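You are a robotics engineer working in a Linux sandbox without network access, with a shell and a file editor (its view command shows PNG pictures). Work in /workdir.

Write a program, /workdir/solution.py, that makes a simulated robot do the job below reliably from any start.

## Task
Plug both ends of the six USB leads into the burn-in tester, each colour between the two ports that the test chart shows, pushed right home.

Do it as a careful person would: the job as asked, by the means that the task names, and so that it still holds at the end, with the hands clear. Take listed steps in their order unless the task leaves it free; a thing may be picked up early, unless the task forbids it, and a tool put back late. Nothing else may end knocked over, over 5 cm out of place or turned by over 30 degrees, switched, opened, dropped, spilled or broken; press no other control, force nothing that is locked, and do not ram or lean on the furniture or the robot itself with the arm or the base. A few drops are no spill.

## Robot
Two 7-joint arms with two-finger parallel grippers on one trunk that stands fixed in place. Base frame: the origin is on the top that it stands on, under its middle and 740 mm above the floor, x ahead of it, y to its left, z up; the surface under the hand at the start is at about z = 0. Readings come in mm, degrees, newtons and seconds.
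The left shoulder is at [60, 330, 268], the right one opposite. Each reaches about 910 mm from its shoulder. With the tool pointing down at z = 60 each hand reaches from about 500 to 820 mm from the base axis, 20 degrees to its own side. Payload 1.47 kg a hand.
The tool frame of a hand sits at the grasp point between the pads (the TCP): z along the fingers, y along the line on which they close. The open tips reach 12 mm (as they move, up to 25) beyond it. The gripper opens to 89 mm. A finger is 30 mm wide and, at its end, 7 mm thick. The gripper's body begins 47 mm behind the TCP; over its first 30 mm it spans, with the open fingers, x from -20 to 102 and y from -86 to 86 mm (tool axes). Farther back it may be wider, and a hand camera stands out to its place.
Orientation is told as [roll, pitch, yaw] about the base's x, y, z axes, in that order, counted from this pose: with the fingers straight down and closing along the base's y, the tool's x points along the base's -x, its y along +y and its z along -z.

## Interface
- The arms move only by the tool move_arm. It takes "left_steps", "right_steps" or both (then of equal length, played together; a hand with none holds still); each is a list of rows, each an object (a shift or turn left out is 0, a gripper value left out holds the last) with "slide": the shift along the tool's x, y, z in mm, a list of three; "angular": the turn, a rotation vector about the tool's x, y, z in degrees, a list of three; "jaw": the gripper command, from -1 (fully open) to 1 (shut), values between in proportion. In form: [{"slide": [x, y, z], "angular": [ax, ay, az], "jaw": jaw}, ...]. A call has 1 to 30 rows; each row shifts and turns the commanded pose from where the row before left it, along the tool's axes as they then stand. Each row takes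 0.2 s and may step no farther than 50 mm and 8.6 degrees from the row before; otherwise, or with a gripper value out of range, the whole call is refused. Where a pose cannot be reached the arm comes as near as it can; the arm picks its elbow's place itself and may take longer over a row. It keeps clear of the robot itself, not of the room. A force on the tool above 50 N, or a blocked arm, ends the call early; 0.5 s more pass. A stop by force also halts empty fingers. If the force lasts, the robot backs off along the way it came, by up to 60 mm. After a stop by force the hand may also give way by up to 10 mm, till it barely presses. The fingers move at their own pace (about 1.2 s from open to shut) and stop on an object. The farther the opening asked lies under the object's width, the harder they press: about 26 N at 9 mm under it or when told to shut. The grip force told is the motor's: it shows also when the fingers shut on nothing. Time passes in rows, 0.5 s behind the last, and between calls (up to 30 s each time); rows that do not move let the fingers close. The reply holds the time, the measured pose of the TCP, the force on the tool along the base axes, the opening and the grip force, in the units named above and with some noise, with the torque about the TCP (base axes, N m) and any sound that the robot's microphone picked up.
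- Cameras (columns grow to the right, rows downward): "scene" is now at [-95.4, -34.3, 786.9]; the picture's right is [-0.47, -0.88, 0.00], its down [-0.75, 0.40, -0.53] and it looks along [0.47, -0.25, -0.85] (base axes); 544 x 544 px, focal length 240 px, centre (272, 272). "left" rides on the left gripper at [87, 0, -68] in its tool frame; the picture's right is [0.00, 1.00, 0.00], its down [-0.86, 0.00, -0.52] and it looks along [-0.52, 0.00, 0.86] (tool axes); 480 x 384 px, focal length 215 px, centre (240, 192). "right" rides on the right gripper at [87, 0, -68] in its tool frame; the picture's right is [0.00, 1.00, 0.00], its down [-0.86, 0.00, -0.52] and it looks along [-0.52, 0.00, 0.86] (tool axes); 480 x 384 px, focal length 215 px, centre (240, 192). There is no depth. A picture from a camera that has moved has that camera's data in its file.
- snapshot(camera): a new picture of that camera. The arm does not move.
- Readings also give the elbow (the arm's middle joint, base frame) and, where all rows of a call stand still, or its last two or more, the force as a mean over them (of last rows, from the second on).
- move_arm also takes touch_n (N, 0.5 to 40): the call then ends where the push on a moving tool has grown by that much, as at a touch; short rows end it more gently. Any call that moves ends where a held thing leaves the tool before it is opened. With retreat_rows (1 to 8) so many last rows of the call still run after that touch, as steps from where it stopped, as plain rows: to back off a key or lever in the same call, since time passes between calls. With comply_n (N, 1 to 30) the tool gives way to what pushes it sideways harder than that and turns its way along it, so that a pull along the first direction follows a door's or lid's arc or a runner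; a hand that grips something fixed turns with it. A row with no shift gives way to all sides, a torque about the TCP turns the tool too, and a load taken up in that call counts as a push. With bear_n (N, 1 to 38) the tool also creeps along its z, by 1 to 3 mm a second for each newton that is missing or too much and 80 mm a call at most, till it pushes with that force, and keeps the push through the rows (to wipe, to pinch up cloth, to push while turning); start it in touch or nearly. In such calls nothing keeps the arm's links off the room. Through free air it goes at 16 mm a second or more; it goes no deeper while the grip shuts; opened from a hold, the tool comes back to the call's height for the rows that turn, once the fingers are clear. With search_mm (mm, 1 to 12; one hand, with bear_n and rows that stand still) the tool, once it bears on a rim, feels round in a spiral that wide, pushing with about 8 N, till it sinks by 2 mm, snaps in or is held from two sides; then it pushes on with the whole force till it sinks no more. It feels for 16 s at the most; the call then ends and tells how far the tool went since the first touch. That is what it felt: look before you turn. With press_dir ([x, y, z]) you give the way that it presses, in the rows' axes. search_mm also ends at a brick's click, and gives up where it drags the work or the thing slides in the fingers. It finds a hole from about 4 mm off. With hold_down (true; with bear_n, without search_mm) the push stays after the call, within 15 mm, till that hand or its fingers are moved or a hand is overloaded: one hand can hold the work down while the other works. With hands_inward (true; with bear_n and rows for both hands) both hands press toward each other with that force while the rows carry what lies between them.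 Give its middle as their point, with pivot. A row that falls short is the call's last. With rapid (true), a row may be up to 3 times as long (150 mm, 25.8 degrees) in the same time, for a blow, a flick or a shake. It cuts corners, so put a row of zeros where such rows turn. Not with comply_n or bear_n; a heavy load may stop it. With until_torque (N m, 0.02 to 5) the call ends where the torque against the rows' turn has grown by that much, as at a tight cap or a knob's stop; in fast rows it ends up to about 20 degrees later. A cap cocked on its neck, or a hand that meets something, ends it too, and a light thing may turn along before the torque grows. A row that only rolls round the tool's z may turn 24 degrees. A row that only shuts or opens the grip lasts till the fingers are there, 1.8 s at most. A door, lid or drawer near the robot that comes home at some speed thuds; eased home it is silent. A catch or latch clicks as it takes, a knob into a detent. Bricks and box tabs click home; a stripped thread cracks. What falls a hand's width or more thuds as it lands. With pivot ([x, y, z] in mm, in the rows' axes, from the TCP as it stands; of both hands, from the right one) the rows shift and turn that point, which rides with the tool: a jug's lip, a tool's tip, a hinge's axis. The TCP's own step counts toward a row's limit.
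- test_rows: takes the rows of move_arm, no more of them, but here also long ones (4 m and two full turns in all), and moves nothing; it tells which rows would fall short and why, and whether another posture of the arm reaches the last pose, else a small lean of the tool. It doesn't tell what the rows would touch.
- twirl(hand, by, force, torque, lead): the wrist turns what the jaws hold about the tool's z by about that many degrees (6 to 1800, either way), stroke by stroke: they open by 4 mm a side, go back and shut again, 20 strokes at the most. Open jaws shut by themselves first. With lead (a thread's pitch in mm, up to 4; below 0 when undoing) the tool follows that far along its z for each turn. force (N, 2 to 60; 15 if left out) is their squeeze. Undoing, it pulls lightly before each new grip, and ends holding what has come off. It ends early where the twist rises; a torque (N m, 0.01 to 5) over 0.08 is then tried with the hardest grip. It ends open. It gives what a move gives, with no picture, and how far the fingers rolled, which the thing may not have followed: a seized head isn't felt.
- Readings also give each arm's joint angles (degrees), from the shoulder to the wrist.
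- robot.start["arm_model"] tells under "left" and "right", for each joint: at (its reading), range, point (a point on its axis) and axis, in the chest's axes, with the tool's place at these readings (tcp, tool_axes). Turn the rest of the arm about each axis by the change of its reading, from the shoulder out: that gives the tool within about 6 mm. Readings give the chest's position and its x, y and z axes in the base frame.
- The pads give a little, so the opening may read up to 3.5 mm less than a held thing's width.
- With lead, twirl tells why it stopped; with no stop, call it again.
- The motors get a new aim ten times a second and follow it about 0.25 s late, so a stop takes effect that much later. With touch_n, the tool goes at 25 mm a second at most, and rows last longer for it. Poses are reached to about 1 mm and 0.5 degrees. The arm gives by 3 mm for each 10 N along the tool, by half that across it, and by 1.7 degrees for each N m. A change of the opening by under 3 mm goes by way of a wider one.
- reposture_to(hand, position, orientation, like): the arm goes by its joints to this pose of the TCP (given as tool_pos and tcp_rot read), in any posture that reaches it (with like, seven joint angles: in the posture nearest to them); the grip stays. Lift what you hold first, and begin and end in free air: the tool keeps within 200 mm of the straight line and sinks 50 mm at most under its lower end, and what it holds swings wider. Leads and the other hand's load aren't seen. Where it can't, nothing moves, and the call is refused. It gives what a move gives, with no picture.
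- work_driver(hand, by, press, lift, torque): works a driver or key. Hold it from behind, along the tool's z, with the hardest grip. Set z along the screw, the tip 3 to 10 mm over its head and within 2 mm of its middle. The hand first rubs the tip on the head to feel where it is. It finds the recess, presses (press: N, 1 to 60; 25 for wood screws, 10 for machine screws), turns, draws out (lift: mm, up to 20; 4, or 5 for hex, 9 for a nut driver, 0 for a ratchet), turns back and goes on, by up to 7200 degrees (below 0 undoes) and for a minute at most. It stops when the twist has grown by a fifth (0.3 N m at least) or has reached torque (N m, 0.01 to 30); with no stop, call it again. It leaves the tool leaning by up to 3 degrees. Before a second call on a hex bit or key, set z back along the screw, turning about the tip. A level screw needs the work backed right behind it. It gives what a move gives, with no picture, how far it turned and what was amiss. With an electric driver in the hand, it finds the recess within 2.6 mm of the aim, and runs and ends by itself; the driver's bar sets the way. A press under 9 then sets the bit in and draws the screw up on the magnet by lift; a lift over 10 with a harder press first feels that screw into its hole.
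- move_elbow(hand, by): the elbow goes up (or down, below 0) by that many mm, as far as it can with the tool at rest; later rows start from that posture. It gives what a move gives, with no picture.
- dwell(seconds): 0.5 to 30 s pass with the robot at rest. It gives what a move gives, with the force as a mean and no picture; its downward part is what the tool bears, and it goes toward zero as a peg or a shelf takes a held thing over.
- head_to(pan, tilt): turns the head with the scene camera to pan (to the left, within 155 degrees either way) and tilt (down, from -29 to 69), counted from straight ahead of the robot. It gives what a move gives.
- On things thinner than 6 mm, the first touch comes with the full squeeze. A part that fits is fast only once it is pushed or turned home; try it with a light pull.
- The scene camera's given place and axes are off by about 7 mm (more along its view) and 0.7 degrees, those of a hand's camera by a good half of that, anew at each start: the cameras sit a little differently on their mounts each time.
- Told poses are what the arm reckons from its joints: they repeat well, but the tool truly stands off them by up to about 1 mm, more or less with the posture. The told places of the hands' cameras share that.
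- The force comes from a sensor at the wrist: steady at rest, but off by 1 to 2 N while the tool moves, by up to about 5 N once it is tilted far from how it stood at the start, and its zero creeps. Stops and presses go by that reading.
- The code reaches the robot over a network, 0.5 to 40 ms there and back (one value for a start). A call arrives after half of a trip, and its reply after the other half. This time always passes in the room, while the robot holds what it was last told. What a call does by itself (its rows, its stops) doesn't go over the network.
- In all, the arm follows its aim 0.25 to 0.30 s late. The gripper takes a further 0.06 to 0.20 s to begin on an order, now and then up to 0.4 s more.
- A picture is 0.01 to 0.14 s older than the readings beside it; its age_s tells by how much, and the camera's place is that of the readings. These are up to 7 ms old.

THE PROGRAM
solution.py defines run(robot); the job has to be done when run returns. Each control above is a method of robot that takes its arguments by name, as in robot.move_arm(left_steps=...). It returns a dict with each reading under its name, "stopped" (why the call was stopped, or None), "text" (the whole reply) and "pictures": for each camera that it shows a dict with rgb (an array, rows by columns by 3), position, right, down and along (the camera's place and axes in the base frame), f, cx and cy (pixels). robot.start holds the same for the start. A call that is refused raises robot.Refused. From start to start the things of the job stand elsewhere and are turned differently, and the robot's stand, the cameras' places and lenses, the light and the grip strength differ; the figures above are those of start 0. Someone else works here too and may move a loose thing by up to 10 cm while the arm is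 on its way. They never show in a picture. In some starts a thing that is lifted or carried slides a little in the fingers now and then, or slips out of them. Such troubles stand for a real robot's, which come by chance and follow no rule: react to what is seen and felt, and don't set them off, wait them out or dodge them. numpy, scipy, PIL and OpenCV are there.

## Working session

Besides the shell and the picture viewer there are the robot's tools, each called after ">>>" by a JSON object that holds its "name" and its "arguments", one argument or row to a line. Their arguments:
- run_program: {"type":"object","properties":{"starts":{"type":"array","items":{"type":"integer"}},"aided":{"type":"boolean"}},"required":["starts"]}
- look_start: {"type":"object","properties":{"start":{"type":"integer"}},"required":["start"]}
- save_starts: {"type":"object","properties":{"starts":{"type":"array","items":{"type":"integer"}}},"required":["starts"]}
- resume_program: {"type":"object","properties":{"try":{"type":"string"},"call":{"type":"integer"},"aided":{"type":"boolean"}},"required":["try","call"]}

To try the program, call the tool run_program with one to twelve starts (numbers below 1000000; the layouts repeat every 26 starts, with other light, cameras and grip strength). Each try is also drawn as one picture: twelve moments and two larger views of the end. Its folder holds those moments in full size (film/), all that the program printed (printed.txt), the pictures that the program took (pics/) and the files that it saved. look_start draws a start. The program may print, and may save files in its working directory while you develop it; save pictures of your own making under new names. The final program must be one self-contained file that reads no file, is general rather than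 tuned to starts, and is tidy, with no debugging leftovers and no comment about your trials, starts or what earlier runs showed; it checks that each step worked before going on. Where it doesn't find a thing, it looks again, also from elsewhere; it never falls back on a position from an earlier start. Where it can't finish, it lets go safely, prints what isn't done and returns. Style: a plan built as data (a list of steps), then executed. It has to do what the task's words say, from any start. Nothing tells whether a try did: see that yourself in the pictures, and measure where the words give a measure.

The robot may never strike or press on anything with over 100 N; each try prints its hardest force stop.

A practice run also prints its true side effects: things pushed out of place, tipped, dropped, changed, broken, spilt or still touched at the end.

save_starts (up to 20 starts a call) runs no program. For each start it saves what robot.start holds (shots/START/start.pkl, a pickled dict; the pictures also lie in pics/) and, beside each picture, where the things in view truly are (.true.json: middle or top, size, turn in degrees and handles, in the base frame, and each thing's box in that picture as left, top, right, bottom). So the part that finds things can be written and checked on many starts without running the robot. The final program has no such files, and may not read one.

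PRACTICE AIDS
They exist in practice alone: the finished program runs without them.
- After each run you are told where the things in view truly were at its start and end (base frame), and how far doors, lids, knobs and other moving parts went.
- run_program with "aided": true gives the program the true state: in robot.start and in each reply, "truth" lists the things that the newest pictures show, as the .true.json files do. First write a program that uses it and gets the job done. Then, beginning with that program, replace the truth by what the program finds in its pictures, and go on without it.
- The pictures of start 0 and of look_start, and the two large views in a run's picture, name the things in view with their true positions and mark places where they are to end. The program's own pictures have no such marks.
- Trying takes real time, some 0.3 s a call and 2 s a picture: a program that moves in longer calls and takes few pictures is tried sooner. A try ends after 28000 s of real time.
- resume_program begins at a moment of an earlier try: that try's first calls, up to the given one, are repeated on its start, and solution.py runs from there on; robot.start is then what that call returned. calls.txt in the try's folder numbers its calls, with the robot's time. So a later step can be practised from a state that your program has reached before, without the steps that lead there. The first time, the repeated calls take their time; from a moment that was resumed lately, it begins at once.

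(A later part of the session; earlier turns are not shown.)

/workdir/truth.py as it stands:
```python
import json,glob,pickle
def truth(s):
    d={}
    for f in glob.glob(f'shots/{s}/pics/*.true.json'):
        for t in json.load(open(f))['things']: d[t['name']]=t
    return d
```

```bash
cd /workdir; cat src/p6a_leads.py src/p6b_plugs.py
```

```text
# ---------------------------------------------------------------- seeing the leads

def ramp(x, low, high):
    return np.clip((x - low) / (high - low), 0, 1)


def camera_tint(views, mat):
    """The colour cast of a camera, from the grey mat."""
    points = mat + grid(np.arange(-160, 161, 8.0), np.arange(-270, 271, 8.0))
    rgb = np.concatenate([view.sample(points)[view.shows(points)] for view in views]) + 1
    return np.median(rgb / rgb[:, 1:2], axis=0).astype(np.float32)


def bench_pixels(view, room):
    """1 where a picture shows the bench's top, 0 where the hand, the tester, the chart or the wall is before it."""
    rays = view.ray(grid(np.arange(view.rgb.shape[1]), np.arange(view.rgb.shape[0]))[..., :2]).astype(np.float32)
    hidden = (rays[..., 2] > -0.1) | (view.pose.p[1] - rays[..., 1] * view.pose.p[2] / np.minimum(rays[..., 2], -0.1) < room.wall_y + 8)
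    for pose, low, high in ((room.tester, (-121.5, -61.5, -50), (121.5, 61.5, 1)), (room.chart, (-213, -4, -3), (213, 310, 1))):
        origin, local = pose.into(view.pose.p), rays @ pose.R + 1e-9
        a, b = (low - origin) / local, (high - origin) / local
        hidden |= np.maximum(np.minimum(a, b).max(2), 0) < np.maximum(a, b).min(2)
    return view.free * ~hidden


def likeness(view, colour, tint, size):
    """How much each pixel looks like a lead of that colour, 0 to 1; `size` pixels is about a plug's length."""
    rgb = cv2.GaussianBlur(view.rgb, (0, 0), 0.6)
    rgb = rgb / (1 + (tint - 1) * ramp(rgb.min(2, keepdims=True), 250, 215))
    r, g, b = np.moveaxis(rgb / (rgb.max(2, keepdims=True) + 8), -1, 0)
    if colour == "red":
        like = ramp(r - g - 0.7 * np.abs(g - b), 0.14, 0.42)
    elif colour == "yellow":
        like = ramp(np.minimum(g - b - 1.3 * (r - g), 2 * (r - g) + 0.3), 0.04, 0.26) * ramp(r - b, 0.15, 0.35)
    elif colour == "green":
        like = ramp(g - np.maximum(r, b) - 0.4 * np.maximum(b - r, 0), 0.06, 0.24)
    elif colour == "blue":
        like = ramp(b - np.maximum(r, g), 0.03, 0.3)
    else:
        light, square = rgb[..., 1] + 4, np.ones((int(size), int(size)))
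        wipe, stricter = (cv2.MORPH_OPEN, np.maximum) if colour == "white" else (cv2.MORPH_CLOSE, np.minimum)
        filled = light[tuple(ndimage.distance_transform_edt(view.bench == 0, None, False, True))]
        usual = cv2.medianBlur(np.minimum(filled, 255).astype(np.uint8), 2 * int(size) + 1) + 0.5
        ground = np.where(view.bench > 0, stricter(usual, cv2.morphologyEx(filled, wipe, square)), cv2.morphologyEx(light, wipe, square))
        tinted = np.maximum.reduce([r - b, 2 * (b - r), 2 * (g - r), 1.5 * (r - g)])
        like = ramp(tinted, 0.45, 0.22) * ramp(light / ground, *((1.08, 1.4) if colour == "white" else (0.9, 0.62)))
    return (like * view.free).astype(np.float32)


@dataclass
class Lead:
    """A loose lead as it lies: its cable from the slim to the wide plug, and the plugs' rough poses by kind."""
    colour: str
    path: np.ndarray
    plugs: dict
    shown: np.ndarray    # how well the colour shows along the path


def plug_pattern(kind, angle, step):
    """Weights that answer to a plug lying flat with that heading, and not to a mere cable or patch."""
    x, y, _ = np.moveaxis(grid(*[np.arange(-36, 36.1, step)] * 2) @ turn(Z, angle), -1, 0)
    length, width, _ = np.array(kind.body) / 2
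    body = np.maximum(np.abs(x) - length, np.abs(y) - width)
    tail = np.maximum(np.abs(x + length + 9) - 9, np.abs(y) - 2.5)
    inside = ramp(body, 1, -1) + ramp(tail, 1, -1) * ramp(body, -1, 1)
    around = ramp(np.minimum(body, tail - 1), 1, 3) * ramp(np.minimum(body, tail), 9, 7) * (np.abs(y) > 4)
    return (inside / inside.sum() - around / around.sum()).astype(np.float32)


def find_lead(colour, like, seen, points):
    """The lead in a map of its colour's likeness over bench points, or None. It may run on where nothing is seen."""
    step, (rows, columns) = points[0, 1, 0] - points[0, 0, 0], like.shape
    angles = np.arange(0, 360, 15)
    answers = {kind: np.stack([cv2.filter2D(like, -1, plug_pattern(kind, a, step)).ravel() for a in angles]) for kind in (SLIM, WIDE)}
    best = {kind: answer.max(0) for kind, answer in answers.items()}
    plug = np.maximum(best[SLIM], best[WIDE])
    cost = np.where(seen, 1.1 - np.minimum(2 * like, 0.8 + 0.2 * like), 0.4).ravel()
    index, hops = np.arange(like.size).reshape(like.shape)[2:-2, 2:-2].ravel(), []
    for down, right in ((0, 1), (1, 0), (1, 1), (1, -1), (1, 2), (1, -2), (2, 1), (2, -1)):
        other = index + down * columns + right
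        hops.append((np.hypot(down, right) * step * (cost[index] + cost[other]) / 2, index, other))
    weights, first, second = map(np.concatenate, zip(*hops))
    graph, flat = sparse.csr_matrix((weights, (first, second)), (like.size, like.size)), points.reshape(-1, 3)
    peaks = np.flatnonzero((plug == ndimage.maximum_filter(plug.reshape(rows, columns), 15).ravel()) & (plug > 0.25))
    found = []
    for start in peaks[np.argsort(-plug[peaks])][:4]:
        spent, before = dijkstra(graph, False, start, True, limit=160)
        before = np.where(before < 0, np.arange(like.size), before)
        length, back = norm(flat - flat[before]), before
        for _ in range(9):
            length, back = length + length[back], back[back]
        merit = plug[start] + np.where(seen.ravel(), plug, 0.1) - spent / 130 - np.maximum(np.abs(length - 272) - 12, 0) / 60
        trail = [int(np.argmax(merit))]
        while trail[-1] != start:
            trail.append(before[trail[-1]])
        found.append((merit.max(), trail))
    if not found or max(found)[0] < 0:
        return None
    trail = max(found)[1]
    if best[WIDE][trail[0]] - 0.7 * best[SLIM][trail[0]] > best[WIDE][trail[-1]] - 0.7 * best[SLIM][trail[-1]]:
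        trail.reverse()
    path = ndimage.gaussian_filter1d(flat[trail], 2, axis=0, mode="nearest")
    plugs = {kind: Pose(flat[trail[end]], turn(Z, heading(path[end] - path[inner]))) for kind, end, inner in ((SLIM, 0, 9), (WIDE, -1, -10))}
    return Lead(colour, path, plugs, like.ravel()[trail])


def find_leads(views, colours, tint, room):
    """The loose leads of some colours, from pictures of the whole bench."""
    points = grid(np.arange(-30, room.mat[0] + 340, 2.0), np.arange(room.wall_y, room.mat[1] + 397, 2.0), 4.0)
    weights = [(view.sample(points, view.bench) > 0.99) * (300 / norm(points - view.pose.p)) ** 6 for view in views]
    total, leads = sum(weights), {}
    for colour in colours:
        like = sum(weight * view.sample(points, likeness(view, colour, tint, 22)) for view, weight in zip(views, weights))
        lead = find_lead(colour, (like / (total + 1e-3)).astype(np.float32), total > 0.01, points)
        if lead is not None:
            leads[colour] = lead
    return leads


# ---------------------------------------------------------------- seeing a plug
# A plug's pose has its origin where the shell leaves the body, x toward the tip and y across the width.

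def box_edges(size, middle, skip_rear=False):
    """Points along a box's edges, with the normals of the two faces that meet there."""
    rows, half = [], np.array(size) / 2
    for along, (a, b) in zip((X, Y, Z), ((Y, Z), (X, Z), (X, Y))):
        count = max(1, round(size @ along / 3))
        for first, second in ((s * a, t * b) for s in (-1, 1) for t in (-1, 1)):
            if not (skip_rear and first[0] < 0):
                rows += [(middle * X + half * (first + second + k * along), first, second) for k in (np.arange(count) * 2 + 1) / count - 1]
    return np.float32(rows).transpose(1, 0, 2)


class PlugShape:
    def __init__(self, kind):
        length = kind.body[0]
        body, shell = box_edges(np.array(kind.body) - 2, -length / 2), box_edges(kind.shell, kind.shell[0] / 2, True)
        self.kind, self.on_body = kind, np.r_[np.ones(body.shape[1]), np.zeros(shell.shape[1])].astype(np.float32)
        self.points, self.first, self.second = np.concatenate([body, shell], 1)
        self.tail = np.float32([(-length - d, 0, 0) for d in (2.5, 5, 7.5, 10)])
        self.radii = np.float32(np.r_[self.on_body, np.repeat([3.0, 2.8, 2.6, 2.4], 2)])    # of the edges and the tail
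        self.girth = len(self.points) / 2 + 8
        self.core = np.float32([(-length * a, kind.body[1] * b, 0) for a in (0.15, 0.38, 0.62, 0.85) for b in (-0.3, 0, 0.3)])


SHAPES = {kind: PlugShape(kind) for kind in (WIDE, SLIM)}


class Evidence:
    """A picture prepared for judging poses of a plug of one colour."""

    def __init__(self, view, like):
        self.view, self.like = view, like
        image = np.dstack([np.log(view.rgb + 12), like]).astype(np.float32)
        self.images = {reach: cv2.GaussianBlur(image, (0, 0), 0.6 * reach) for reach in (3.0, 1.7, 1.0)}

    def score(self, shape, places, axes, reach):
        """For each pose, how well its edges and its colour agree with the picture, about 0 to 1."""
        view = self.view
        axes, places = (view.pose.R.T @ axes).astype(np.float32), view.pose.into(places).astype(np.float32)
        eye = -np.einsum("ni,nij->nj", places, axes)

        def project(points):
            local = axes @ points.T + places[..., None]
            return (local[:, 0] + 1j * local[:, 1]) * (np.float32(view.f) / local[:, 2]) + np.complex64(complex(*view.centre))

        def read(image, pixels):
            return cv2.remap(image, np.ascontiguousarray(pixels, np.complex64).view(np.float32).reshape(*pixels.shape, 2), None, cv2.INTER_LINEAR)

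        a, b = ((eye @ n.T - (shape.points * n).sum(1)) / norm(eye)[:, None] for n in (shape.first, shape.second))
        pixels, tail = project(shape.points), project(shape.tail)
        run = project(shape.points + np.cross(shape.first, shape.second)) - pixels
        scale, across = np.float32(view.f) / places[:, 2:], 1j * np.exp(1j * np.angle(tail[:, :1] - tail[:, -1:]))
        sides = np.tile(np.hstack([across, -across]), len(shape.tail))
        outline, length, on_body = (np.hstack([part, np.ones(sides.shape, np.float32)])
                                    for part in (a * b < 0, np.minimum(np.abs(run) / scale, 1), shape.on_body + 0 * a))
        crease = np.hstack([ramp(np.minimum(a, b), 0.12, 0.35), np.zeros(sides.shape, np.float32)])
        outward = np.hstack([1j * np.sign(a) * run / (np.abs(run) + 1e-6), sides])
        pixels = np.hstack([pixels, tail.repeat(2, 1)]) + outward * outline * scale * shape.radii
        step = read(self.images[reach], pixels - reach * outward) - read(self.images[reach], pixels + reach * outward)
        contrast = np.sqrt(np.einsum("nki,nki->nk", step[..., :3], step[..., :3]))
        edge = contrast / (contrast + 0.35)
        agreement = outline * (edge - 0.3 + on_body * (0.5 * step[..., 3] - 0.1)) + 0.5 * crease * (edge - 0.25)
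        core = project(shape.core)
        filled = 0.4 + (np.sqrt(read(self.like, core)) - 0.4) * read(view.free, core)
        return ((0.15 * outline + (agreement - 0.15 * outline) * read(view.free, pixels)) * length).sum(1) / shape.girth + 0.25 * filled.mean(1)


def plug_places(evidence, points, count):
    """Those of a block of points (planes, rows, columns) that the pictures show inside a plug-sized spot."""
    answers, flat = [], points.reshape(-1, *points.shape[2:])
    for item in evidence:
        scale = item.view.f / norm(points.mean((0, 1, 2)) - item.view.pose.p)
        spot = cv2.GaussianBlur(item.like, (0, 0), 4.5 * scale) - 0.6 * cv2.GaussianBlur(item.like, (0, 0), 14 * scale)
        answers.append(np.where(item.view.shows(flat), item.view.sample(flat, spot), 0.15).reshape(points.shape[:3]))
    answer = 0.3 * np.min(answers, 0) + 0.7 * np.mean(answers, 0)
    peaks = (answer == ndimage.maximum_filter(answer, 7)) & (answer > max(0.16, 0.6 * answer.max()))
    return points[peaks][np.argsort(-answer[peaks])][:count]


def lowest_point(kind, places, axes):
    """The height of the lowest corner for poses of a plug."""
    rise = axes[..., 2, :]
    return places[..., 2] + np.minimum(-rise[..., 0] * kind.body[0] - np.abs(rise) @ kind.body, rise[..., 0] * kind.shell[0] - np.abs(rise) @ kind.shell) / 2


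def climb(merit, kind, places, axes, stages, freedom=np.ones(6)):
    """Improves poses by ever finer random trials; a stage is (poses kept, rounds, mm, pixels). Gives the best and its merit."""
    random, middle, trials = np.random.default_rng(0), kind.body[0] * 0.4, 48
    centres, merits = places - axes[..., 0] * middle, merit(places, axes, stages[0][3])
    shares = np.log(9.5 / np.arange(1, 10))
    for keep, rounds, mm, reach in stages:
        chosen, merits = [], merits.copy()
        while len(chosen) < keep and merits.max() > -9:
            chosen.append(np.argmax(merits))
            merits[(np.abs(np.einsum("nij,ij->nj", axes, axes[chosen[-1]])).min(1) > np.cos(mm / 5)) & (axes[..., 0] @ axes[chosen[-1], :, 0] > 0)
                   & (norm(centres - centres[chosen[-1]]) < 2 * mm)] = -10
        centres, axes = centres[chosen], axes[chosen]
        spread = np.tile(np.diag(mm * freedom * (1, 1, 1, 0.1, 0.07, 0.07) + 1e-6) ** 2, (len(chosen), 1, 1))
        for _ in range(rounds):
            moves = random.normal(size=(len(chosen), trials, 6)) @ np.linalg.cholesky(spread).transpose(0, 2, 1)
            turned = (axes[:, None] @ Rotation.from_rotvec(moves[..., 3:].reshape(-1, 3)).as_matrix().reshape(-1, trials, 3, 3)).reshape(-1, 3, 3)
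            shifted = (centres[:, None] + moves[..., :3] @ axes.transpose(0, 2, 1)).reshape(-1, 3)
            order = np.argsort(-merit(shifted + turned[..., 0] * middle, turned, reach).reshape(-1, trials))
            best = np.take_along_axis(moves, order[:, :len(shares), None], 1)
            move = shares @ best / shares.sum()
            spread = 0.6 * spread + 0.4 * np.einsum("k,nki,nkj->nij", shares / shares.sum(), best, best)
            centres, axes = centres + np.einsum("nij,nj->ni", axes, move[:, :3]), axes @ Rotation.from_rotvec(move[:, 3:]).as_matrix()
        merits = merit(centres + axes[..., 0] * middle, axes, reach)
    i = np.argmax(merits)
    return Pose(centres[i] + axes[i, :, 0] * middle, axes[i]), float(merits[i])


def plug_turns(dips, rolls):
    return np.array([turn(Z, yaw) @ turn(Y, dip) @ turn(X, roll) for dip, every in dips for yaw in range(0, 360, every) for roll in rolls])


LYING = plug_turns(((-25, 30), (0, 15), (25, 20), (50, 30), (75, 60)), (-45, 0, 45, 90))
HANGING = plug_turns(((55, 30), (72, 60), (90, 360)), range(0, 180, 30))


def find_plug(evidence, kind, points, turns, flatness):
    """A plug among some points: its pose, z upward, and its merit. `flatness` is the bonus for lying flat."""
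    def merit(places, axes, reach):
        low = lowest_point(kind, places, axes) + 1
        return np.mean([item.score(SHAPES[kind], places, axes, reach) for item in evidence], 0) - 0.03 * np.maximum(-low - 1, 0) \
            - 0.03 * ramp(low, 1, 5) - flatness * np.tanh(4 * norm(axes[:, :2, 2]))

    spots = plug_places(evidence, points, 3)
    if not len(spots):
        return None, 0.0
    axes = np.tile(turns, (len(spots), 1, 1))
    places = spots.repeat(len(turns), 0) + axes[..., 0] * kind.body[0] / 2
    pose, best = climb(merit, kind, places, axes, ((24, 6, 2.5, 3.0), (12, 12, 1.4, 1.7), (6, 18, 0.8, 1.0)))
    return (pose if pose.R[2, 2] > 0 else pose @ Pose(R=turn(X, 180))), best
```

```bash
cd /workdir; for f in exp_cycle.py exp_carry.py exp_push.py harness.py mock.py t_mock.py build.sh logs.py show.py trc.py mkstate.py; do echo "#### $f"; cat $f; done
```

```text
#### exp_cycle.py
def desc(P): return '%s head %.0f dip %.0f zhead %.0f'%(P.p,heading(P.R[:,0]),-np.degrees(np.arcsin(P.R[2,0]*.99999)),heading(P.R[:,2]))
def err(c,k,P):
    g=TRUTH.get(f'{c} {k.name} plug')
    return g and ('err',P.into(g['centre'])-(-(k.body[0]-k.shell[0])/2,0,0),'dtilt %.0f'%(g['tilt']-np.degrees(np.arccos(-P.R[2,0]*.99999))))
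def pick(b,c,lead):
    arm=b.arm; near=lead.plugs[SLIM].p
    plug,m=b.locate_plug(c,SLIM,b.views_of(near,170,(12,30),3),near,30,(2,30),flatness=.1)
    arm.grip(22)
    for f in (180,0):
        g=plug@Pose((-24,0,23),hand_axes(f))
        try: arm.go(g.shifted(60*Z),([g,g.shifted(200*Z)],b.room)); break
        except NoWay: continue
    else: raise NoWay('no grasp')
    arm.move(g.shifted(22*Z),settle=2); arm.look()
    if arm.move(g.shifted(-2.5*Z),mm=3,touch=3): arm.shift(1.5*Z)
    else: arm.move(g)
    w=arm.grip(0); held=squared(arm.pose.inverse()@plug)
    print(c,'pick',f,'w',w,'call',b.robot.n)
    if abs(w-12.3)>2: raise Trouble('bad grip')
    arm.shift(200*Z,mm=25); return held
def give(b,c,held):
    arm,left=b.arm,b.left; port=port_pose(b.room.tester,WIDE,b.columns[c,WIDE])
    for st in (left.station(p,420,dip) for dip in (30,10) for p in (port.p,b.room.tester.p)):
        g=st@held.inverse(); pre=g.shifted(40*st.R[:,2])
        try: arm.go(pre,([g,pre,pre.shifted(-90*st.R[:,0]*(1,1,0))],replace(b.room,other_arm=left.shape(*left.way_in(st)))),height=400,least=3); break
        except NoWay: continue
    else: raise Trouble('no give')
    arm.move(g,settle=1); left.come(st); arm.look(); e=err(c,SLIM,arm.pose@held)
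    w=left.grip(0); f=arm.force; arm.grip(28); arm.move(pre,pre.shifted(-90*st.R[:,0]*(1,1,0))); b.room.other_arm=left.shape(st); print('  give',*e or (),w,'call',b.robot.n)
def take_hanging(b,c):
    arm,left=b.arm,b.left; port=port_pose(b.room.tester,WIDE,b.columns[c,WIDE]); st=left.station(port.p-10*port.R[:,2],435,55,(630,850)); left.move(st); b.room.other_arm=left.shape(st)
    f=heading(-st.R[:,0]); plug=Pose(st.p+54*toward(f)-211*Z,turn(Z,f+12)@turn(Y,90))
    low=left.station(port.p-50*port.R[:,2],245,55); oa=b.room.other_arm
    cable=replace(b.room,other_arm=(np.r_[oa[0],plug.p+np.outer(np.arange(-10,150,10),Z)],np.r_[oa[1],[8]*16]))
    for a in (22,30,15):
        G=rear_grip(a,2.5); way=[port.shifted(110*Z+40*port.R[:,2])@G,port.shifted(35*Z+20*port.R[:,2])@G,port@G]
        looks=[plug@Pose((0,y,35))@G for y in (65,-65,0)]; b.room.other_arm=cable.other_arm
        try: arm.go(looks[0],(looks+[plug@G],replace(b.room,other_arm=oa)),(way+leave(port,way[-1]),replace(b.room,other_arm=left.shape(low))),height=200); break
        except NoWay: continue
    else: raise Trouble('no hang grasp')
    views=[]
    for p in looks[:2]: arm.move(p,settle=2); views.append(arm.look())
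    g=TRUTH.get(c+' wide plug'); m=0
    if g:
        print('  hang',Pose(st.p,turn(Z,f)).into(g['centre']),'twist %.0f'%wrap(g['yaw']+90-f),g['tilt']); near=np.array(g['centre'])+6*Z
        ev=[b.evidence(v,c) for v in views]
        plug,m=climb(lambda p,a,r:np.mean([e.score(SHAPES[WIDE],p,a,r) for e in ev],0),WIDE,near+HANGING[-6:,:,0]*11.5,HANGING[-6:],((6,12,1.4,1.7),(4,18,.8,1.)))
    if plug.R[:,2]@toward(f)<0: plug=plug@Pose(R=turn(X,180))
    print('  fit',round(m,2),*err(c,WIDE,plug) or (),'call',b.robot.n)
    arm.move(plug@Pose((0,0,35))@G); arm.move(plug@G,mm=10,settle=2); arm.look(); w=arm.grip(0); held=squared(arm.pose.inverse()@plug); arm.look()
    print('  took',a,w,*err(c,WIDE,arm.pose@held) or ())
    if abs(w-16)>2: raise Trouble('bad grip')
    left.move_with_right(low,way[:2]); b.room.other_arm=left.shape(low)
    return held
def leave(port,tool):
    a=tool.shifted(-25*tool.R[:,2]+10*port.R[:,2]+10*Z); return [a,a.shifted(150*Z+50*port.R[:,2]*(port.R[0,2]>0))]
def insert(b,c,kind,held):
    arm=b.arm; T=b.room.tester; port=port_pose(T,kind,b.columns[c,kind]); home=port@held.inverse(); L=kind.shell[0]
    depth=lambda:L-T.into((arm.pose@held).p)[2]
    arm.move(home.shifted((L+4)*Z),mm=12,settle=3); f=arm.force; arm.look(); e=err(c,kind,arm.pose@held); arm.heard=[]
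    arm.move(home.shifted((L-6)*Z),mm=2,touch=4); d0=depth()
    if d0<2.5: arm.press(-Z,12,rows=3,search_mm=5)
    d1=depth()
    if not arm.heard: arm.press(-Z,22)
    d2=depth()
    print('  insert',kind.name,'%.1f %.1f %.1f'%(d0,d1,d2),arm.heard,'off',port.into((arm.pose@held).p)[1:],*e or (),'F',f,'call',b.robot.n); arm.relax(f)
    arm.grip(kind.body[1]+9); arm.aim=arm.pose; arm.look()
    arm.move(*leave(port,arm.aim),mm=20,settle=2); arm.look(); arm.aim=arm.pose
    b.room.plugged.append((PORT_COLUMNS[b.columns[c,kind]],kind.row)); print('   z',TRUTH.get(f'{c} {kind.name} plug',{}).get('centre'))
def take_back(b,c,inward):
    arm,left=b.arm,b.left; T=b.room.tester; port=port_pose(T,SLIM,b.columns[c,SLIM]); arm.grip(22); st=left.aim; oa=b.room.other_arm
    wide=port_pose(T,WIDE,b.columns[c,WIDE]); b.room.other_arm=(np.r_[oa[0],wide.p+np.outer(np.arange(0,230,20),Z)],np.r_[oa[1],[25]*12])
    for a,inw in ((15,1),(5,1),(-5,1),(-15,1),(5,0),(-5,0),(-15,0)):
        G=Pose(R=turn(X,180*(a<0)))@rear_grip(abs(a),7.5)@Pose(R=turn(Z,180*(inw!=(a<0))))
        way=[port.shifted(110*Z+15*port.R[:,2])@G,port.shifted(35*Z+10*port.R[:,2])@G,port@G]
        pre=(st@G).shifted(30*st.R[:,2]+40*Z); legs=[([st@G],replace(b.room,other_arm=left.shape(*left.way_in(st)[2:]))),(way+leave(port,way[-1]),replace(b.room,other_arm=None))]
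        try: arm.go(pre,*legs,height=370,least=2); break
        except NoWay: continue
    else: raise Trouble('no take back')
    arm.look(); e=err(c,SLIM,st)
    arm.move(st@G,mm=10,settle=2); arm.look(); w=arm.grip(0); f=arm.force; held=squared(arm.pose.inverse()@st)
    print('  back',a,inw,w,*e or (),np.degrees(arm.posture).round(),'call',b.robot.n)
    left.grip(24); left.park(); arm.move(*way[:2],mm=15,degrees=6)
    return held
def run(robot):
    robot=Spy(robot); b=Bench(robot)
    for f in (b.left.get_ready,b.find_tester,b.calibrate,b.read_chart):
        TAG[0]=f.__name__; f()
    TAG[0]='over'; leads=b.survey_leads(COLOURS); print('SURVEY',robot.n)
    for c in ('green','red','white','blue','black','yellow'):
        if leads[c].plugs[SLIM].p[0]>leads[c].plugs[WIDE].p[0]: leads[c].plugs={SLIM:leads[c].plugs[WIDE]}
        try: TAG[0]=c+' pick'; held=pick(b,c,leads[c])
        except NoWay as e: print('  NOWAY',c,e); continue
        TAG[0]=c+' give'; give(b,c,held)
        TAG[0]=c+' hang'; held=take_hanging(b,c)
        TAG[0]=c+' wide'; insert(b,c,WIDE,held)
        TAG[0]=c+' back'; held=take_back(b,c,INWARD(b))
        TAG[0]=c+' slim'; insert(b,c,SLIM,held)
        TAG[0]='end'
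        b.photograph([sight(b.room.tester.p+40*Z,d,f,-45)] for d in (280,340) for f in (0,50,-50,90,-90))
INWARD=lambda b:1
#### exp_carry.py
def carry(b,shift):
    arm,left=b.arm,b.left; T=b.room.tester; N=T@Pose(shift*X); arm.grip(0); left.grip(0)
    for tilt,lean in product((15,30,45),(0,-15,-30)):
        LP=lambda t,gap,up=0:t@Pose((-120-gap,0,up-32),turn(Y,-tilt)@hand_axes(90))@Pose((0,-7,-FINGER_REACH))@left.GRIP.inverse()
        RP=lambda t,gap,up=0:t@Pose((120+gap,0,up-24+.1*-lean),hand_axes(90,lean))@Pose((0,7,-FINGER_REACH))
        qs=np.array([left.posture(LP(t,gap,up)) for t in (T,N) for gap,up in ((-8,0),(18,200))])
        if np.degrees(qs[:,3]).min()<55: continue
        try: arm.go(RP(T,18,200),([RP(T,18)],replace(b.room,other_arm=left.shape(LP(T,18),LP(T,18,200)))),([RP(N,18)],replace(b.room,tester=None)),([RP(N,18,200)],replace(b.room,tester=N,other_arm=left.shape(LP(N,18),LP(N,18,200))))); break
        except NoWay: continue
    else: raise NoWay('no carry')
    arm.move(RP(T,18)); din=left.drawn_in(left.bearing(LP(T,18))); left.swing(din); mid=Pose(din.p-130*Z,LP(T,18).R); q0,q1=left.posture(din),left.posture(mid)
    left.glide(q0,np.r_[q1[:6],q0[6]],q1); left.move(LP(T,18,200),LP(T,18));
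    for A,B in ((T,N),(N,T)):
        left.move_with_right(LP(A,5),[RP(A,6)]*2,5)
        f0=np.array([left.force,arm.force]); z0=np.array([left.pose.p[2],arm.pose.p[2]]); p0=(left.pose.p+arm.pose.p)/2
        def step(tag,by,rise,n):
            rows=[[{'slide':((by+dz*Z)@R/n).tolist()}]*n+[{}] for dz,R in zip(rise,(left.pose.R@left.GRIP.R,arm.pose.R))]
            st=arm.note(b.robot.move_arm(left_steps=rows[0],right_steps=rows[1],bear_n=34,hands_inward=True))
            z=np.array([left.pose.p[2],arm.pose.p[2]])-z0; F=np.array([left.force,arm.force])-f0; arm.look(); g=TRUTH.pop('burn-in tester',{})
            with open('carry.txt','a') as o: print(tag,z.round(),(F@A.R)[:,::2].round().ravel(),'%.1f'%norm(left.pose.p-arm.pose.p),g.get('foot_top_z'),file=o)
            if st: raise Trouble('stop')
            return z,F[:,2]
        z,F=step('grip',0*X,(0,0),12)
        for _ in range(6):
            z,F=step('up',0*X,np.clip(17-z,-7,7)*(1.4,.8),5)
            if z.min()>13: break
        for k in (1,2,3): z,F=step('go',(p0+(B.p-A.p)*k/3-(left.pose.p+arm.pose.p)/2)*(1,1,0),np.clip(15-z,-5,5),8)
        for _ in range(8):
            z,F=step('down',0*X,np.clip(F,-10,0)*(.9,.6),4)
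            if F.min()>-5: break
        u=B.R[:,0]; arm.note(b.robot.move_arm(left_steps=[{'slide':(-5*u@left.pose.R@left.GRIP.R).tolist()}]*5+[{}],right_steps=[{'slide':(4*u@arm.pose.R).tolist()}]*5+[{}])); arm.aim,left.aim=arm.pose,left.pose
        arm.look(); b.robot.snapshot(camera='scene'); g=TRUTH.pop('burn-in tester',None); print('  out',left.pose.p-LP(B,5).p,arm.pose.p-RP(B,6).p,g and B.into(g['centre']))
    left.move(LP(T,18,200),mid); left.glide(q1,np.r_[q1[:6],q0[6]],q0); left.swing(left.drawn_in(15)); arm.move(RP(T,18,200))
    v,=b.photograph([sight(T.p,330,0,sl)] for sl in (-10,-25)); N=fit_tester([v],search_tester(v,T.p,60,range(-150,-29,3))[0])[0]
    print('tester',T.p[:2].round(),round(heading(T.R[:,0])),b.mat[:2].round(),T.into(N.p)[:2].round(),round(heading(N.R[:,0])-heading(T.R[:,0])))
def run(robot):
    robot=Spy(robot); b=Bench(robot)
    for f in (b.left.get_ready,b.find_tester,b.calibrate):
        TAG[0]=f.__name__; f()
    TAG[0]='carry x'
    try: carry(b,120)
    except Exception as e: print(traceback.format_exc()[-120:])
#### exp_push.py
def seen(b,near):
    v,=b.photograph([sight(near,380,0,sl)] for sl in (-10,-25)); b.room.tester=fit_tester([v],search_tester(v,near,60,range(-150,-29,3))[0])[0]
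    return [round(TRUTH[c+' usb lead']['centre'][1]) for c in ('red','black')]
def push(b,shift):
    arm=b.arm; T=b.room.tester; N=T@Pose(shift*X); s=-np.sign(shift); arm.grip(70)
    for flip in (1,-1):
        P=lambda t,gap,up=0:t@Pose((s*(135+gap),0,up-6),hand_axes(90+90*s*flip))
        try: arm.go(P(T,10,200),([P(T,10)],b.room),([P(N,10),P(N,10,200)],replace(b.room,tester=N))); break
        except NoWay: continue
    else: raise NoWay('no push')
    arm.move(P(T,10)); F=[]
    for k in range(1,5): arm.move(P(T.part_way(N,k/4),-2),mm=6); F.append(round(arm.force@T.R[:,0]))
    arm.move(P(N,10),P(N,10,200)); y=seen(b,N.p)
    print('push',shift,flip,F,y,N.into(b.room.tester.p)[:2].round(),round(heading(b.room.tester.R[:,0])-heading(N.R[:,0])))
def run(robot):
    robot=Spy(robot); b=Bench(robot)
    for f in (b.left.get_ready,b.find_tester):
        TAG[0]=f.__name__; f()
    TAG[0]='push x'
    try: print(seen(b,b.room.tester.p)); push(b,-50); push(b,-50); push(b,100)
    except Exception as e: print(traceback.format_exc()[-220:])
#### harness.py
import pickle, time, traceback
np.set_printoptions(precision=1, suppress=True, linewidth=200)
LOG=[]; TRUTH={}; TAG=['']
class Spy:
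    def __init__(s, r): s.r=r; s.start=r.start; s.Refused=r.Refused; s.note(r.start); s.t=0
    def note(s, d):
        for t in d.get('truth',[]) or []: TRUTH[t['name']]=t
        s.t=d.get('time_s',getattr(s,'t',0))
    def __getattr__(s, n):
        f=getattr(s.r,n)
        def g(**k):
            d=f(**k); s.note(d); s.last=d; s.n=s.__dict__.get('n',0)+1
            if 'right_tool_pos' in d:
                with open('trace.txt','a') as o: print(s.n,round(s.t,1),TAG[0],n,{a:(len(b) if 'steps' in a else np.round(np.float64(b),1).tolist()) for a,b in k.items() if a not in('hand','press_dir')},'->',d['right_tool_pos'],d['right_tcp_rot'],'q',[round(a) for a in d['right_joint angles']],'F',d.get('right_mean force',d['right_wrist_force']),'w',d['right_width'],*(('L',d['left_tool_pos'],d['left_wrist_force'],d['left_width'],[round(a) for a in d['left_joint angles']]) if 'left_steps' in k or k.get('hand')=='left' else ()),d.get('heard',''),d.get('stopped') or '',{a:b for a,b in d.items() if not a.startswith(('left','right','chest','head','text','truth','pictures','time_s','stopped','heard'))} or '',file=o)
            if d.get('stopped') and 'as much as was asked' not in d['stopped'] and 'search_mm' not in k: print('  STOP',round(s.t),n,d['stopped'][:150],d.get('right_tool_pos'),[round(a) for a in d.get('right_joint angles',[])],d.get('right_wrist_force'))
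            if n=='reposture_to' and np.abs(np.array(d[k['hand']+'_joint angles'])-k['like']).max()>25: print('  REPOSTURE off',np.round(k['like']),np.round(d[k['hand']+'_joint angles']))
            return d
        return g
_look=Arm.look
def _logged(self):
    v=_look(self); d=self.robot.last
    room=self.room; P=lambda p:None if p is None else (p.p,p.R)
    LOG.append(dict(pictures={'right':dict(d['pictures']['right'],rgb=None)},truth=d.get('truth'),cam='right',tag=TAG[0]+' %d'%self.robot.t,reply={k:x for k,x in self.reply.items() if k.startswith('right')},
        shift=self.camera_shift,mount=self.mount,free=np.packbits(v.free>0),tester=P(room.tester),chart=P(room.chart),wall=room.wall_y,mat=room.mat,plugged=list(room.plugged)))
    v.index=len(LOG)-1
    with open('log.pkls','ab') as f: pickle.dump(LOG[-1],f)
    return v
Arm.look=_logged
def tr(*keys):
    for n,t in TRUTH.items():
        if any(k in n for k in keys) and 'lead' not in n: print('   T',n,t['centre'],t.get('yaw'),t.get('tilt'),t.get('foot_top_z'))
def resumed(robot, run, start):
    """Bench from an earlier run's log (embedded by mkstate.py)."""
    S=pickle.loads(STATE); robot=Spy(robot); now=robot.dwell(seconds=.5); robot.start=S['start']
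    b=Bench.__new__(Bench); b.robot=robot; d=S['log']
    b.room=Room(S['mat'],0.,Pose(*d['chart']),Pose(*d['tester']),d['plugged']); b.mat=S['mat']
    b.arm=Arm(robot,b.room); b.arm.reply=now; b.arm.aim=b.arm.pose; b.arm.mount=d['mount']
    b.left=LeftHand(b.arm); b.tint=S['tint']
    b.columns={(c,k):k.labels.index(l) for k,ls in ((WIDE,'123456'),(SLIM,'CAEBFD')) for c,l in zip(COLOURS,ls)}
    return b
#### mock.py
"""Kinematic stand-in for the robot, to try the planning offline."""
import pickle,sys,time,glob,json
import numpy as np
class Refused(Exception): pass
class Mock:
    Refused=Refused
    def __init__(s,S,start):
        s.S=S; s.start=start; s.K={h:S.Kinematics(start,h) for h in('left','right')}; s.q={h:np.radians(start[h+'_joint angles']) for h in s.K}
        s.aim={h:S.read_pose(start,h) for h in s.K}; s.w={h:88.7 for h in s.K}; s.t=0; s.held=lambda h:0; s.rep=0; s.gap=99
    def reply(s,stopped=None,**k):
        d=dict(text='',stopped=stopped,time_s=s.t,**k)
        for h in s.K:
            a=s.S.pose_arguments(s.K[h].pose(s.q[h])); d.update({h+'_tool_pos':np.round(a['position'],1).tolist(),h+'_tcp_rot':np.round(a['orientation'],2).tolist(),h+'_joint angles':np.degrees(s.q[h]).tolist(),h+'_width':s.w[h],h+'_wrist_force':[0,0,0]})
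        return d
    def check(s):
        (a,ra),(b,rb)=[s.K[h].balls(s.q[h][None],s.w[h]) for h in s.K]; D=s.S.cdist(a[0],b[0])-ra[:,None]-rb; D[-12:,-12:]=99
        if D.min()<min(s.gap,0): print('  ARMS TOUCH',round(D.min()),np.unravel_index(D.argmin(),D.shape),s.S.TAG[0])
        s.gap=min(s.gap,D.min())
    def move_arm(s,left_steps=(),right_steps=(),**o):
        S=s.S
        for i in range(max(len(left_steps),len(right_steps))):
            for h,rows in (('left',left_steps),('right',right_steps)):
                if not rows: continue
                r=rows[i]; assert len(rows)<=30 and np.linalg.norm(r.get('slide',0))<=50 and np.linalg.norm(r.get('angular',0))<=8.6
                s.aim[h]=s.aim[h].nudged(np.r_[r.get('slide',[0,0,0]),r.get('angular',[0,0,0])])
                s.q[h]=s.K[h].solve(s.q[h][None],s.aim[h],3)[0][0]
                if 'jaw' in r: s.w[h]=(1-r['jaw'])*44.5; s.w[h]=max(s.w[h],s.held(h)) if r['jaw']>.9 else s.w[h]
            s.t+=.2; s.check()
        s.t+=.5
        return s.reply(**({'heard':'snap'} if 'bear_n' in o else {}))
    def reposture_to(s,hand,position,orientation,like):
        s.aim[hand]=s.S.read_pose({'x_tool_pos':position,'x_tcp_rot':orientation},'x'); q0=s.q[hand]; q1=s.K[hand].solve(np.radians([like]),s.aim[hand],5)[0][0]
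        for k in np.linspace(0,1,8): s.q[hand]=q0+k*(q1-q0); s.check()
        s.t+=2.5; s.rep+=hand=='right'; return s.reply()
    def move_elbow(s,hand,by):
        K=s.K[hand]; print('  elbow',np.degrees(s.q[hand]).round(),K.swivel(s.q[hand][None]).round()); q=s.q[hand].copy(); q[0]=-np.radians(s.S.heading(s.aim[hand].p-K.base)); q[2]=q[4]=0; s.q[hand]=K.solve(q[None],s.aim[hand],9)[0][0]; return s.reply()
    def dwell(s,seconds): s.t+=seconds; return s.reply()
    def snapshot(s,camera):
        p0=s.start['pictures']['right']; M=s.K['right'].pose(s.q['right'])@s.S.read_pose(s.start,'right').inverse()
        return {'pictures':{'right':dict(p0,position=M.out(p0['position']),**{k:M.R@p0[k] for k in('right','down','along')})}}
#### t_mock.py
import sys,os,io,contextlib,traceback,time,pickle
import solution as S, numpy as np, mock
from logs import load
def one(n):
    A=load('013_start%d'%n); T={t['name']:t for d in A for t in d['truth'] or []}; tester=S.Pose(*A[-1]['tester']); chart=S.Pose(*A[-1]['chart'])
    R=mock.Mock(S,pickle.load(open('shots/%d/start.pkl'%n,'rb')))
    def tp(c,k):
        g=T[f'{c} {k.name} plug']; return S.Pose(g['centre'],S.turn(S.Z,g['yaw']+(90 if k is S.WIDE else -90)))@S.Pose([(k.body[0]-k.shell[0])/2,0,0])
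    S.search_tester=lambda *a:(tester,1); S.fit_tester=lambda v,t,m=None:(tester,m,99); S.find_chart=lambda *a:(chart,1); S.camera_tint=lambda *a:np.ones(3)
    S.read_chart=lambda *a:{(c,k):k.labels.index(l) for k,ls in ((S.WIDE,'123456'),(S.SLIM,'CAEBFD')) for c,l in zip(S.COLOURS,ls)}
    S.find_leads=lambda *a:{c:S.Lead(c,None,{k:tp(c,k) for k in(S.WIDE,S.SLIM)},None) for c in S.COLOURS}; S.bench_pixels=lambda *a:0; S.Arm.look=S._look
    S.Bench.locate_plug=lambda b,c,k,*a,**kw:(tp(c,k) if k is S.SLIM else b.left.aim@S.Pose((-90,0,-212),S.turn(S.Y,90)),1)
    R.held=lambda h:7 if h=='left' else 16 if 'hang' in S.TAG[0] else 12.3 if ' ' in S.TAG[0] else 0
    S.TRUTH.update(T); S.INWARD=lambda b:int(os.environ.get("IN",1))
    if os.environ.get("WHY"): import why; why.hook(S)
    o=io.StringIO(); t=time.time(); os.chdir('/tmp')
    with contextlib.redirect_stdout(o):
        try: S.run(R)
        except Exception: print("CRASH",S.TAG[0],traceback.format_exc()[-int(os.environ.get("TB",60)):])
    os.chdir('/workdir')
    return 'START %d cpu %.0f t %.0f rep %d gap %.0f\n'%(n,time.time()-t,R.t,R.rep,R.gap)+o.getvalue()
from multiprocessing import Pool
for o in Pool(2).imap(one,map(int,sys.argv[1:])): print(o)
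#### build.sh
#!/bin/bash
# build.sh [extra files]: concatenates src parts
cd /workdir; cat src/p*.py > lib.py; cat src/p*.py "$@" > solution.py
#### logs.py
import pickle,glob
from lib import *
def load(prefix):
    run=sorted(glob.glob('runs/%s'%prefix) or glob.glob('runs/%s*'%prefix))[-1]; L=[]
    with open(run+'/log.pkls','rb') as f:
        while True:
            try: L.append(pickle.load(f))
            except EOFError: break
    files=sorted(glob.glob(run+'/pics/*_right.png'),key=lambda f:int(f.split('/')[-1].split('_')[0]))[-len(L):]
    for d,f in zip(L,files):
        if d['pictures']['right']['rgb'] is None: d['pictures']['right']=Lazy(d['pictures']['right'],file=f)
    return L
class Lazy(dict):
    def __getitem__(s,k): return cv2.imread(s.get('file'))[...,::-1].copy() if k=='rgb' else s.get(k)
def view(d,mount=None):
    v=View(d['pictures']['right'],d['shift'],d['mount'] if mount is None else mount)
    v.free=np.unpackbits(d['free']).reshape(384,480).astype(np.float32); return v
def room(d):
    r=Room(d.get('mat',np.array([d['chart'][0][0]-186,d['wall']+347,0])),0.,Pose(*d['chart']),d['tester'] and Pose(*d['tester']),d['plugged']); return r
def save(f,im): cv2.imwrite(f,np.clip(im[...,::-1] if im.ndim==3 else im,0,255).astype(np.uint8))
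np.set_printoptions(precision=1, suppress=True, linewidth=200)
#### show.py
import sys
from logs import *
L=load(sys.argv[1])
cols=int(sys.argv[2]);s=float(sys.argv[3]); idx=[]
for a in sys.argv[4:]:
    if ':' in a: i,j=a.split(':'); idx+=list(range(len(L)))[int(i or 0):int(j) if j else None]
    elif a.lstrip('-').isdigit(): idx.append(int(a)%len(L))
    else: idx+=[k for k,d in enumerate(L) if a in d['tag']]
ims=[]
for k in idx or range(len(L)):
    d=L[k];im=d['pictures']['right']['rgb'][...,::-1].copy()
    im=cv2.resize(im,(int(480*s),int(384*s)),interpolation=cv2.INTER_CUBIC if s>=1 else cv2.INTER_AREA)
    cv2.putText(im,f"{k} {d['tag']}",(3,14),0,.5,(255,0,255),1); ims.append(im)
while len(ims)%cols: ims.append(ims[0]*0)
cv2.imwrite('tmp/a.png',np.vstack([np.hstack(ims[i:i+cols]) for i in range(0,len(ims),cols)]))
#### trc.py
import sys,re,glob
for l in open(sorted(glob.glob('runs/%s'%sys.argv[1]))[-1]+'/trace.txt'):
    l=re.sub(r"\.\d\b","",l) if len(sys.argv)<3 else l
    l=l.replace("'right_steps'","n").replace("'position': ","").replace("'orientation': ","").replace(", ",",").replace("move_arm","mv").replace("'","")
    print(l.rstrip()[:230])
#### mkstate.py
import sys,re
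from logs import *
L=load(sys.argv[1]); s=int(re.search(r'start(\d+)',sys.argv[1]).group(1))
st=pickle.load(open(f'shots/{s}/start.pkl','rb')); mat=find_mat([View(p) for p in st['pictures'].values()])[0]
st['pictures']={'right':{'position':st['pictures']['right']['position']}}; st.pop('text',0); st.pop('truth',0)
d={k:v for k,v in L[int(sys.argv[2]) if len(sys.argv)>2 else -1].items() if k in('wall','chart','tester','plugged','mount')}
open('state.py','w').write('STATE=%r\n'%pickle.dumps(dict(start=st,log=d,mat=mat,tint=camera_tint([view(d) for d in L[1:8]],mat))))
```

```bash
cd /workdir; cat t_leads.py t_map.py why.py layouts.py; ls runs | tr '\n' ' '; ls tmp | tr '\n' ' '
```

```text
from logs import *
import sys,time
COL={'red':(255,0,0),'yellow':(255,255,0),'green':(0,255,0),'blue':(0,128,255),'white':(255,255,255),'black':(255,0,255)}
def show(V,leads,mat,R):
    pts=grid(np.arange(mat[0]+340,mat[0]-340,-1.6),np.arange(mat[1]+380,mat[1]-380,-1.6),4).transpose(1,0,2)
    W=[(v.sample(pts,v.bench)>0.99)*(300/norm(pts-v.pose.p))**6 for v in V]
    im=(sum(w[...,None]*v.sample(pts) for v,w in zip(V,W))/(sum(W)[...,None]+1e-3)).astype(np.uint8).copy()
    P=lambda p:np.int32(np.c_[(mat[1]+380-p[:,1])/1.6,(mat[0]+340-p[:,0])/1.6])
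    for c,l in leads.items():
        for q in P(l.path[::5]): cv2.circle(im,q.tolist(),1,COL[c])
        for k,p in l.plugs.items(): cv2.circle(im,P(p.p[None])[0].tolist(),13 if k is WIDE else 8,COL[c])
    return im
if __name__=='__main__':
  ims=[]
  for run in sorted(glob.glob('runs/'+sys.argv[1]+'*')):
    A=load(run[5:]); L=[d for d in A if d['tag'].startswith('over')][:6]; V=[view(d) for d in L]
    if not L: continue
    T={t['name']:t for d in A for t in d['truth'] or []}; R=room(L[0]); t=time.time()
    for v in V: v.bench=bench_pixels(v,R)
    mat=np.array([R.chart.p[0]-188,R.wall_y+347,0]); tint=camera_tint(V,mat)
    leads=find_leads(V,COLOURS,tint,R); out=[]
    for c in COLOURS:
        for k in (WIDE,SLIM):
            g=T.get(f'{c} {k.name} plug')
            out.append('--' if c not in leads else '?' if not g else '%d/%d'%(norm(leads[c].plugs[k].p+toward(g['yaw']+(90 if k is WIDE else -90))*k.shell[0]/2-g['centre']),wrap(heading(leads[c].plugs[k].R[:,0])-g['yaw']-(90 if k is WIDE else -90))))
    print(run,round(time.time()-t,1),*out); ims.append(show(V,leads,mat,R))
  while len(ims)%4: ims.append(ims[0]*0)
  save('tmp/a.png',np.vstack([np.hstack([cv2.resize(i,(475,425)) for i in ims[i:i+4]]) for i in range(0,len(ims),4)]))
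from logs import *
import sys,time
from multiprocessing import Pool
def job(s):
    A=load('013_start%d'%s); R=room(A[-1]); K=Kinematics(pickle.load(open('shots/%d/start.pkl'%s,'rb')),'right')
    mat=np.array([R.chart.p[0]-188,R.wall_y+347,0]); pts=grid(np.arange(mat[0]+200,20,-25),np.arange(mat[1]+350,mat[1]-351,-25),0).transpose(1,0,2); out=[]
    t=time.time()
    def M(f,l,o): 
        ax=hand_axes(f,l); return (K.reaches([Pose(p+Z-ax@((15 if l<0 else -15 if l else 0),0,25.7),ax) for p in pts.reshape(-1,3)],R,o)>0).reshape(pts.shape[:2])
    a=M(0,0,22); b=M(180,0,22); c=M(0,-30,14)|M(180,30,14); d=M(90,0,22)|M(-90,0,22)
    rows=['%4d '%pts[i,0,0]+''.join('#' if a[i,j] else 'b' if b[i,j] else 'c' if c[i,j] else 'O' if norm(pts[i,j]-K.base)<65 else '.' for j in range(a.shape[1]))+'  '+''.join('s' if d[i,j] else '.' for j in range(a.shape[1])) for i in range(len(a))]
    return 'start %d %.0fs\n'%(s,time.time()-t)+'\n'.join(rows)
for o in Pool(2).imap(job,map(int,sys.argv[1:])): print(o)
import numpy as np
def terms(S,K,q,room,opening):
    import inspect,textwrap
    if not hasattr(S,'_cl'):
        src=textwrap.dedent(inspect.getsource(S.Kinematics.clearance)).replace('return np.minimum.reduce([d.min(1) for d in found])','return found').replace('def clearance','def _cl'); exec(src,S.__dict__)
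    F=S._cl(K,q,room,opening); names=['room','floor','column','self','pole','polefoot','other']
    M=np.array([d.min(1) for d in F]); return M.min(0),['%s%d'%(names[k],F[k][i].argmin()) for i,k in enumerate(M.argmin(0))]
def why(S,arm,pose,legs):
    K=arm.model; q=K.postures(pose,arm.posture,400); start=pose
    if not len(q): return 'no posture at %s'%pose.p
    g=np.full(len(q),99.); w=['']*len(q)
    for li,(ps,room) in enumerate([([pose],S.replace(arm.room,shy=True)),*legs]):
        for start in S.subdivide(start,ps,30,8):
            q1,miss=K.solve(q,start,2); c,nm=terms(S,K,q1,room,arm.opening); sl=np.degrees(np.minimum(q1-K.limits[0],K.limits[1]-q1))
            for v,n in ((30-15*miss,['miss']*len(q)),(38-np.degrees(np.abs(q1-q).max(1)),['jump']*len(q)),(sl.min(1)-4,['J%d'%(j+1) for j in sl.argmin(1)]),(c,nm)):
                for i in np.flatnonzero((v<g)&(g>-3)): g[i]=v[i]; w[i]='%s leg%d %s q%s'%(n[i],li,start.p.round(),np.degrees(q1[i]).round())
            q=q1
    i=np.argmax(g); return '%.0f %s'%(g[i],w[i])
def hook(S):
    if hasattr(S,'_go'): return
    S._go=S.Arm.go
    def go(arm,pose,*legs,**k):
        try: return S._go(arm,pose,*legs,**k)
        except S.NoWay as e:
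            if ' ' in S.TAG[0]: print('   WHY',S.TAG[0],e,why(S,arm,pose,legs))
            raise
    S.Arm.go=go
import numpy as np, cv2, sys
from truth import truth
COL={'red':(40,40,220),'yellow':(0,200,230),'green':(40,160,40),'blue':(220,90,30),'white':(255,255,255),'black':(0,0,0)}
def draw(s,k=0.42):
    T=truth(s); W,H=int(900*k),int(760*k)
    im=np.full((H,W,3),160,np.uint8)
    P=lambda x,y:(int((100-y)*k),int((720-x)*k))
    def box(t,c,sz=None):
        a=np.radians(t['yaw']); sx,sy=(sz or t['size'])[:2]
        pts=[P(t['centre'][0]+u*sx/2*np.cos(a)-v*sy/2*np.sin(a),t['centre'][1]+u*sx/2*np.sin(a)+v*sy/2*np.cos(a)) for u,v in((1,1),(1,-1),(-1,-1),(-1,1))]
        cv2.polylines(im,[np.array(pts)],True,c,1)
    for n,t in T.items():
        if 'plug' in n or 'lead' in n: continue
        if 'size' in t and 'yaw' in t and 'centre' in t: box(t,(120,0,120) if 'tester' in n else (80,80,80))
    for c,col in COL.items():
        w=T.get(c+' wide plug'); l=T.get(c+' slim plug')
        if w is None and l is None: continue
        a=np.radians((w or l)['yaw']+90); d=np.array([np.cos(a),np.sin(a)])*282
        pw=np.array(w['centre'][:2]) if w else np.array(l['centre'][:2])+d
        ps=np.array(l['centre'][:2]) if l else pw-d
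        cv2.line(im,P(*pw),P(*ps),col,1,cv2.LINE_AA); cv2.circle(im,P(*pw),5,col,-1); cv2.circle(im,P(*ps),3,col,-1)
    cv2.circle(im,P(60,-330),int(63*k),(60,60,60),2)
    cv2.putText(im,str(s),(3,16),0,.6,(0,0,0),2)
    cv2.rectangle(im,(0,0),(W-1,H-1),(0,0,0))
    return im
if __name__=='__main__':
    ims=[draw(s) for s in range(26) if s!=17]
    cv2.imwrite('tmp/b.png',np.vstack([np.hstack(ims[i:i+5]) for i in range(0,25,5)]))
003_start2 004_start2 005_start2 006_start2 007_start2 008_start0 009_start1 009_start3 009_start4 009_start6 009_start8 009_start9 010_start15 010_start20 010_start9 011_start20 012_start20 013_start0 013_start1 013_start10 013_start11 013_start2 013_start3 013_start4 013_start5 013_start6 013_start7 013_start8 013_start9 014_start1 014_start10 014_start7 015_start1 015_start10 016_start10 016_start2 016_start7 017_start0 018_start1 018_start7 019_start1 019_start10 019_start7 020_start10 020_start33 020_start7 021_start0 021_start13 021_start14 021_start18 021_start19 021_start20 022_start12 022_start15 022_start16 022_start21 022_start22 022_start23 022_start24 022_start25 022_start4 022_start6 023_start4 023_start9 024_start4 024_start9 025_start4 025_start9 026_start0 026_start19 026_start20 027_start4 027_start9 028_start14 028_start3 028_start5 a.png b.png e1.py l.py mosaics.png p2_old.py p3_old.py p6_old.py plug_all.txt plug_flat.txt rp.py s14.png s3.png s5.png 
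```

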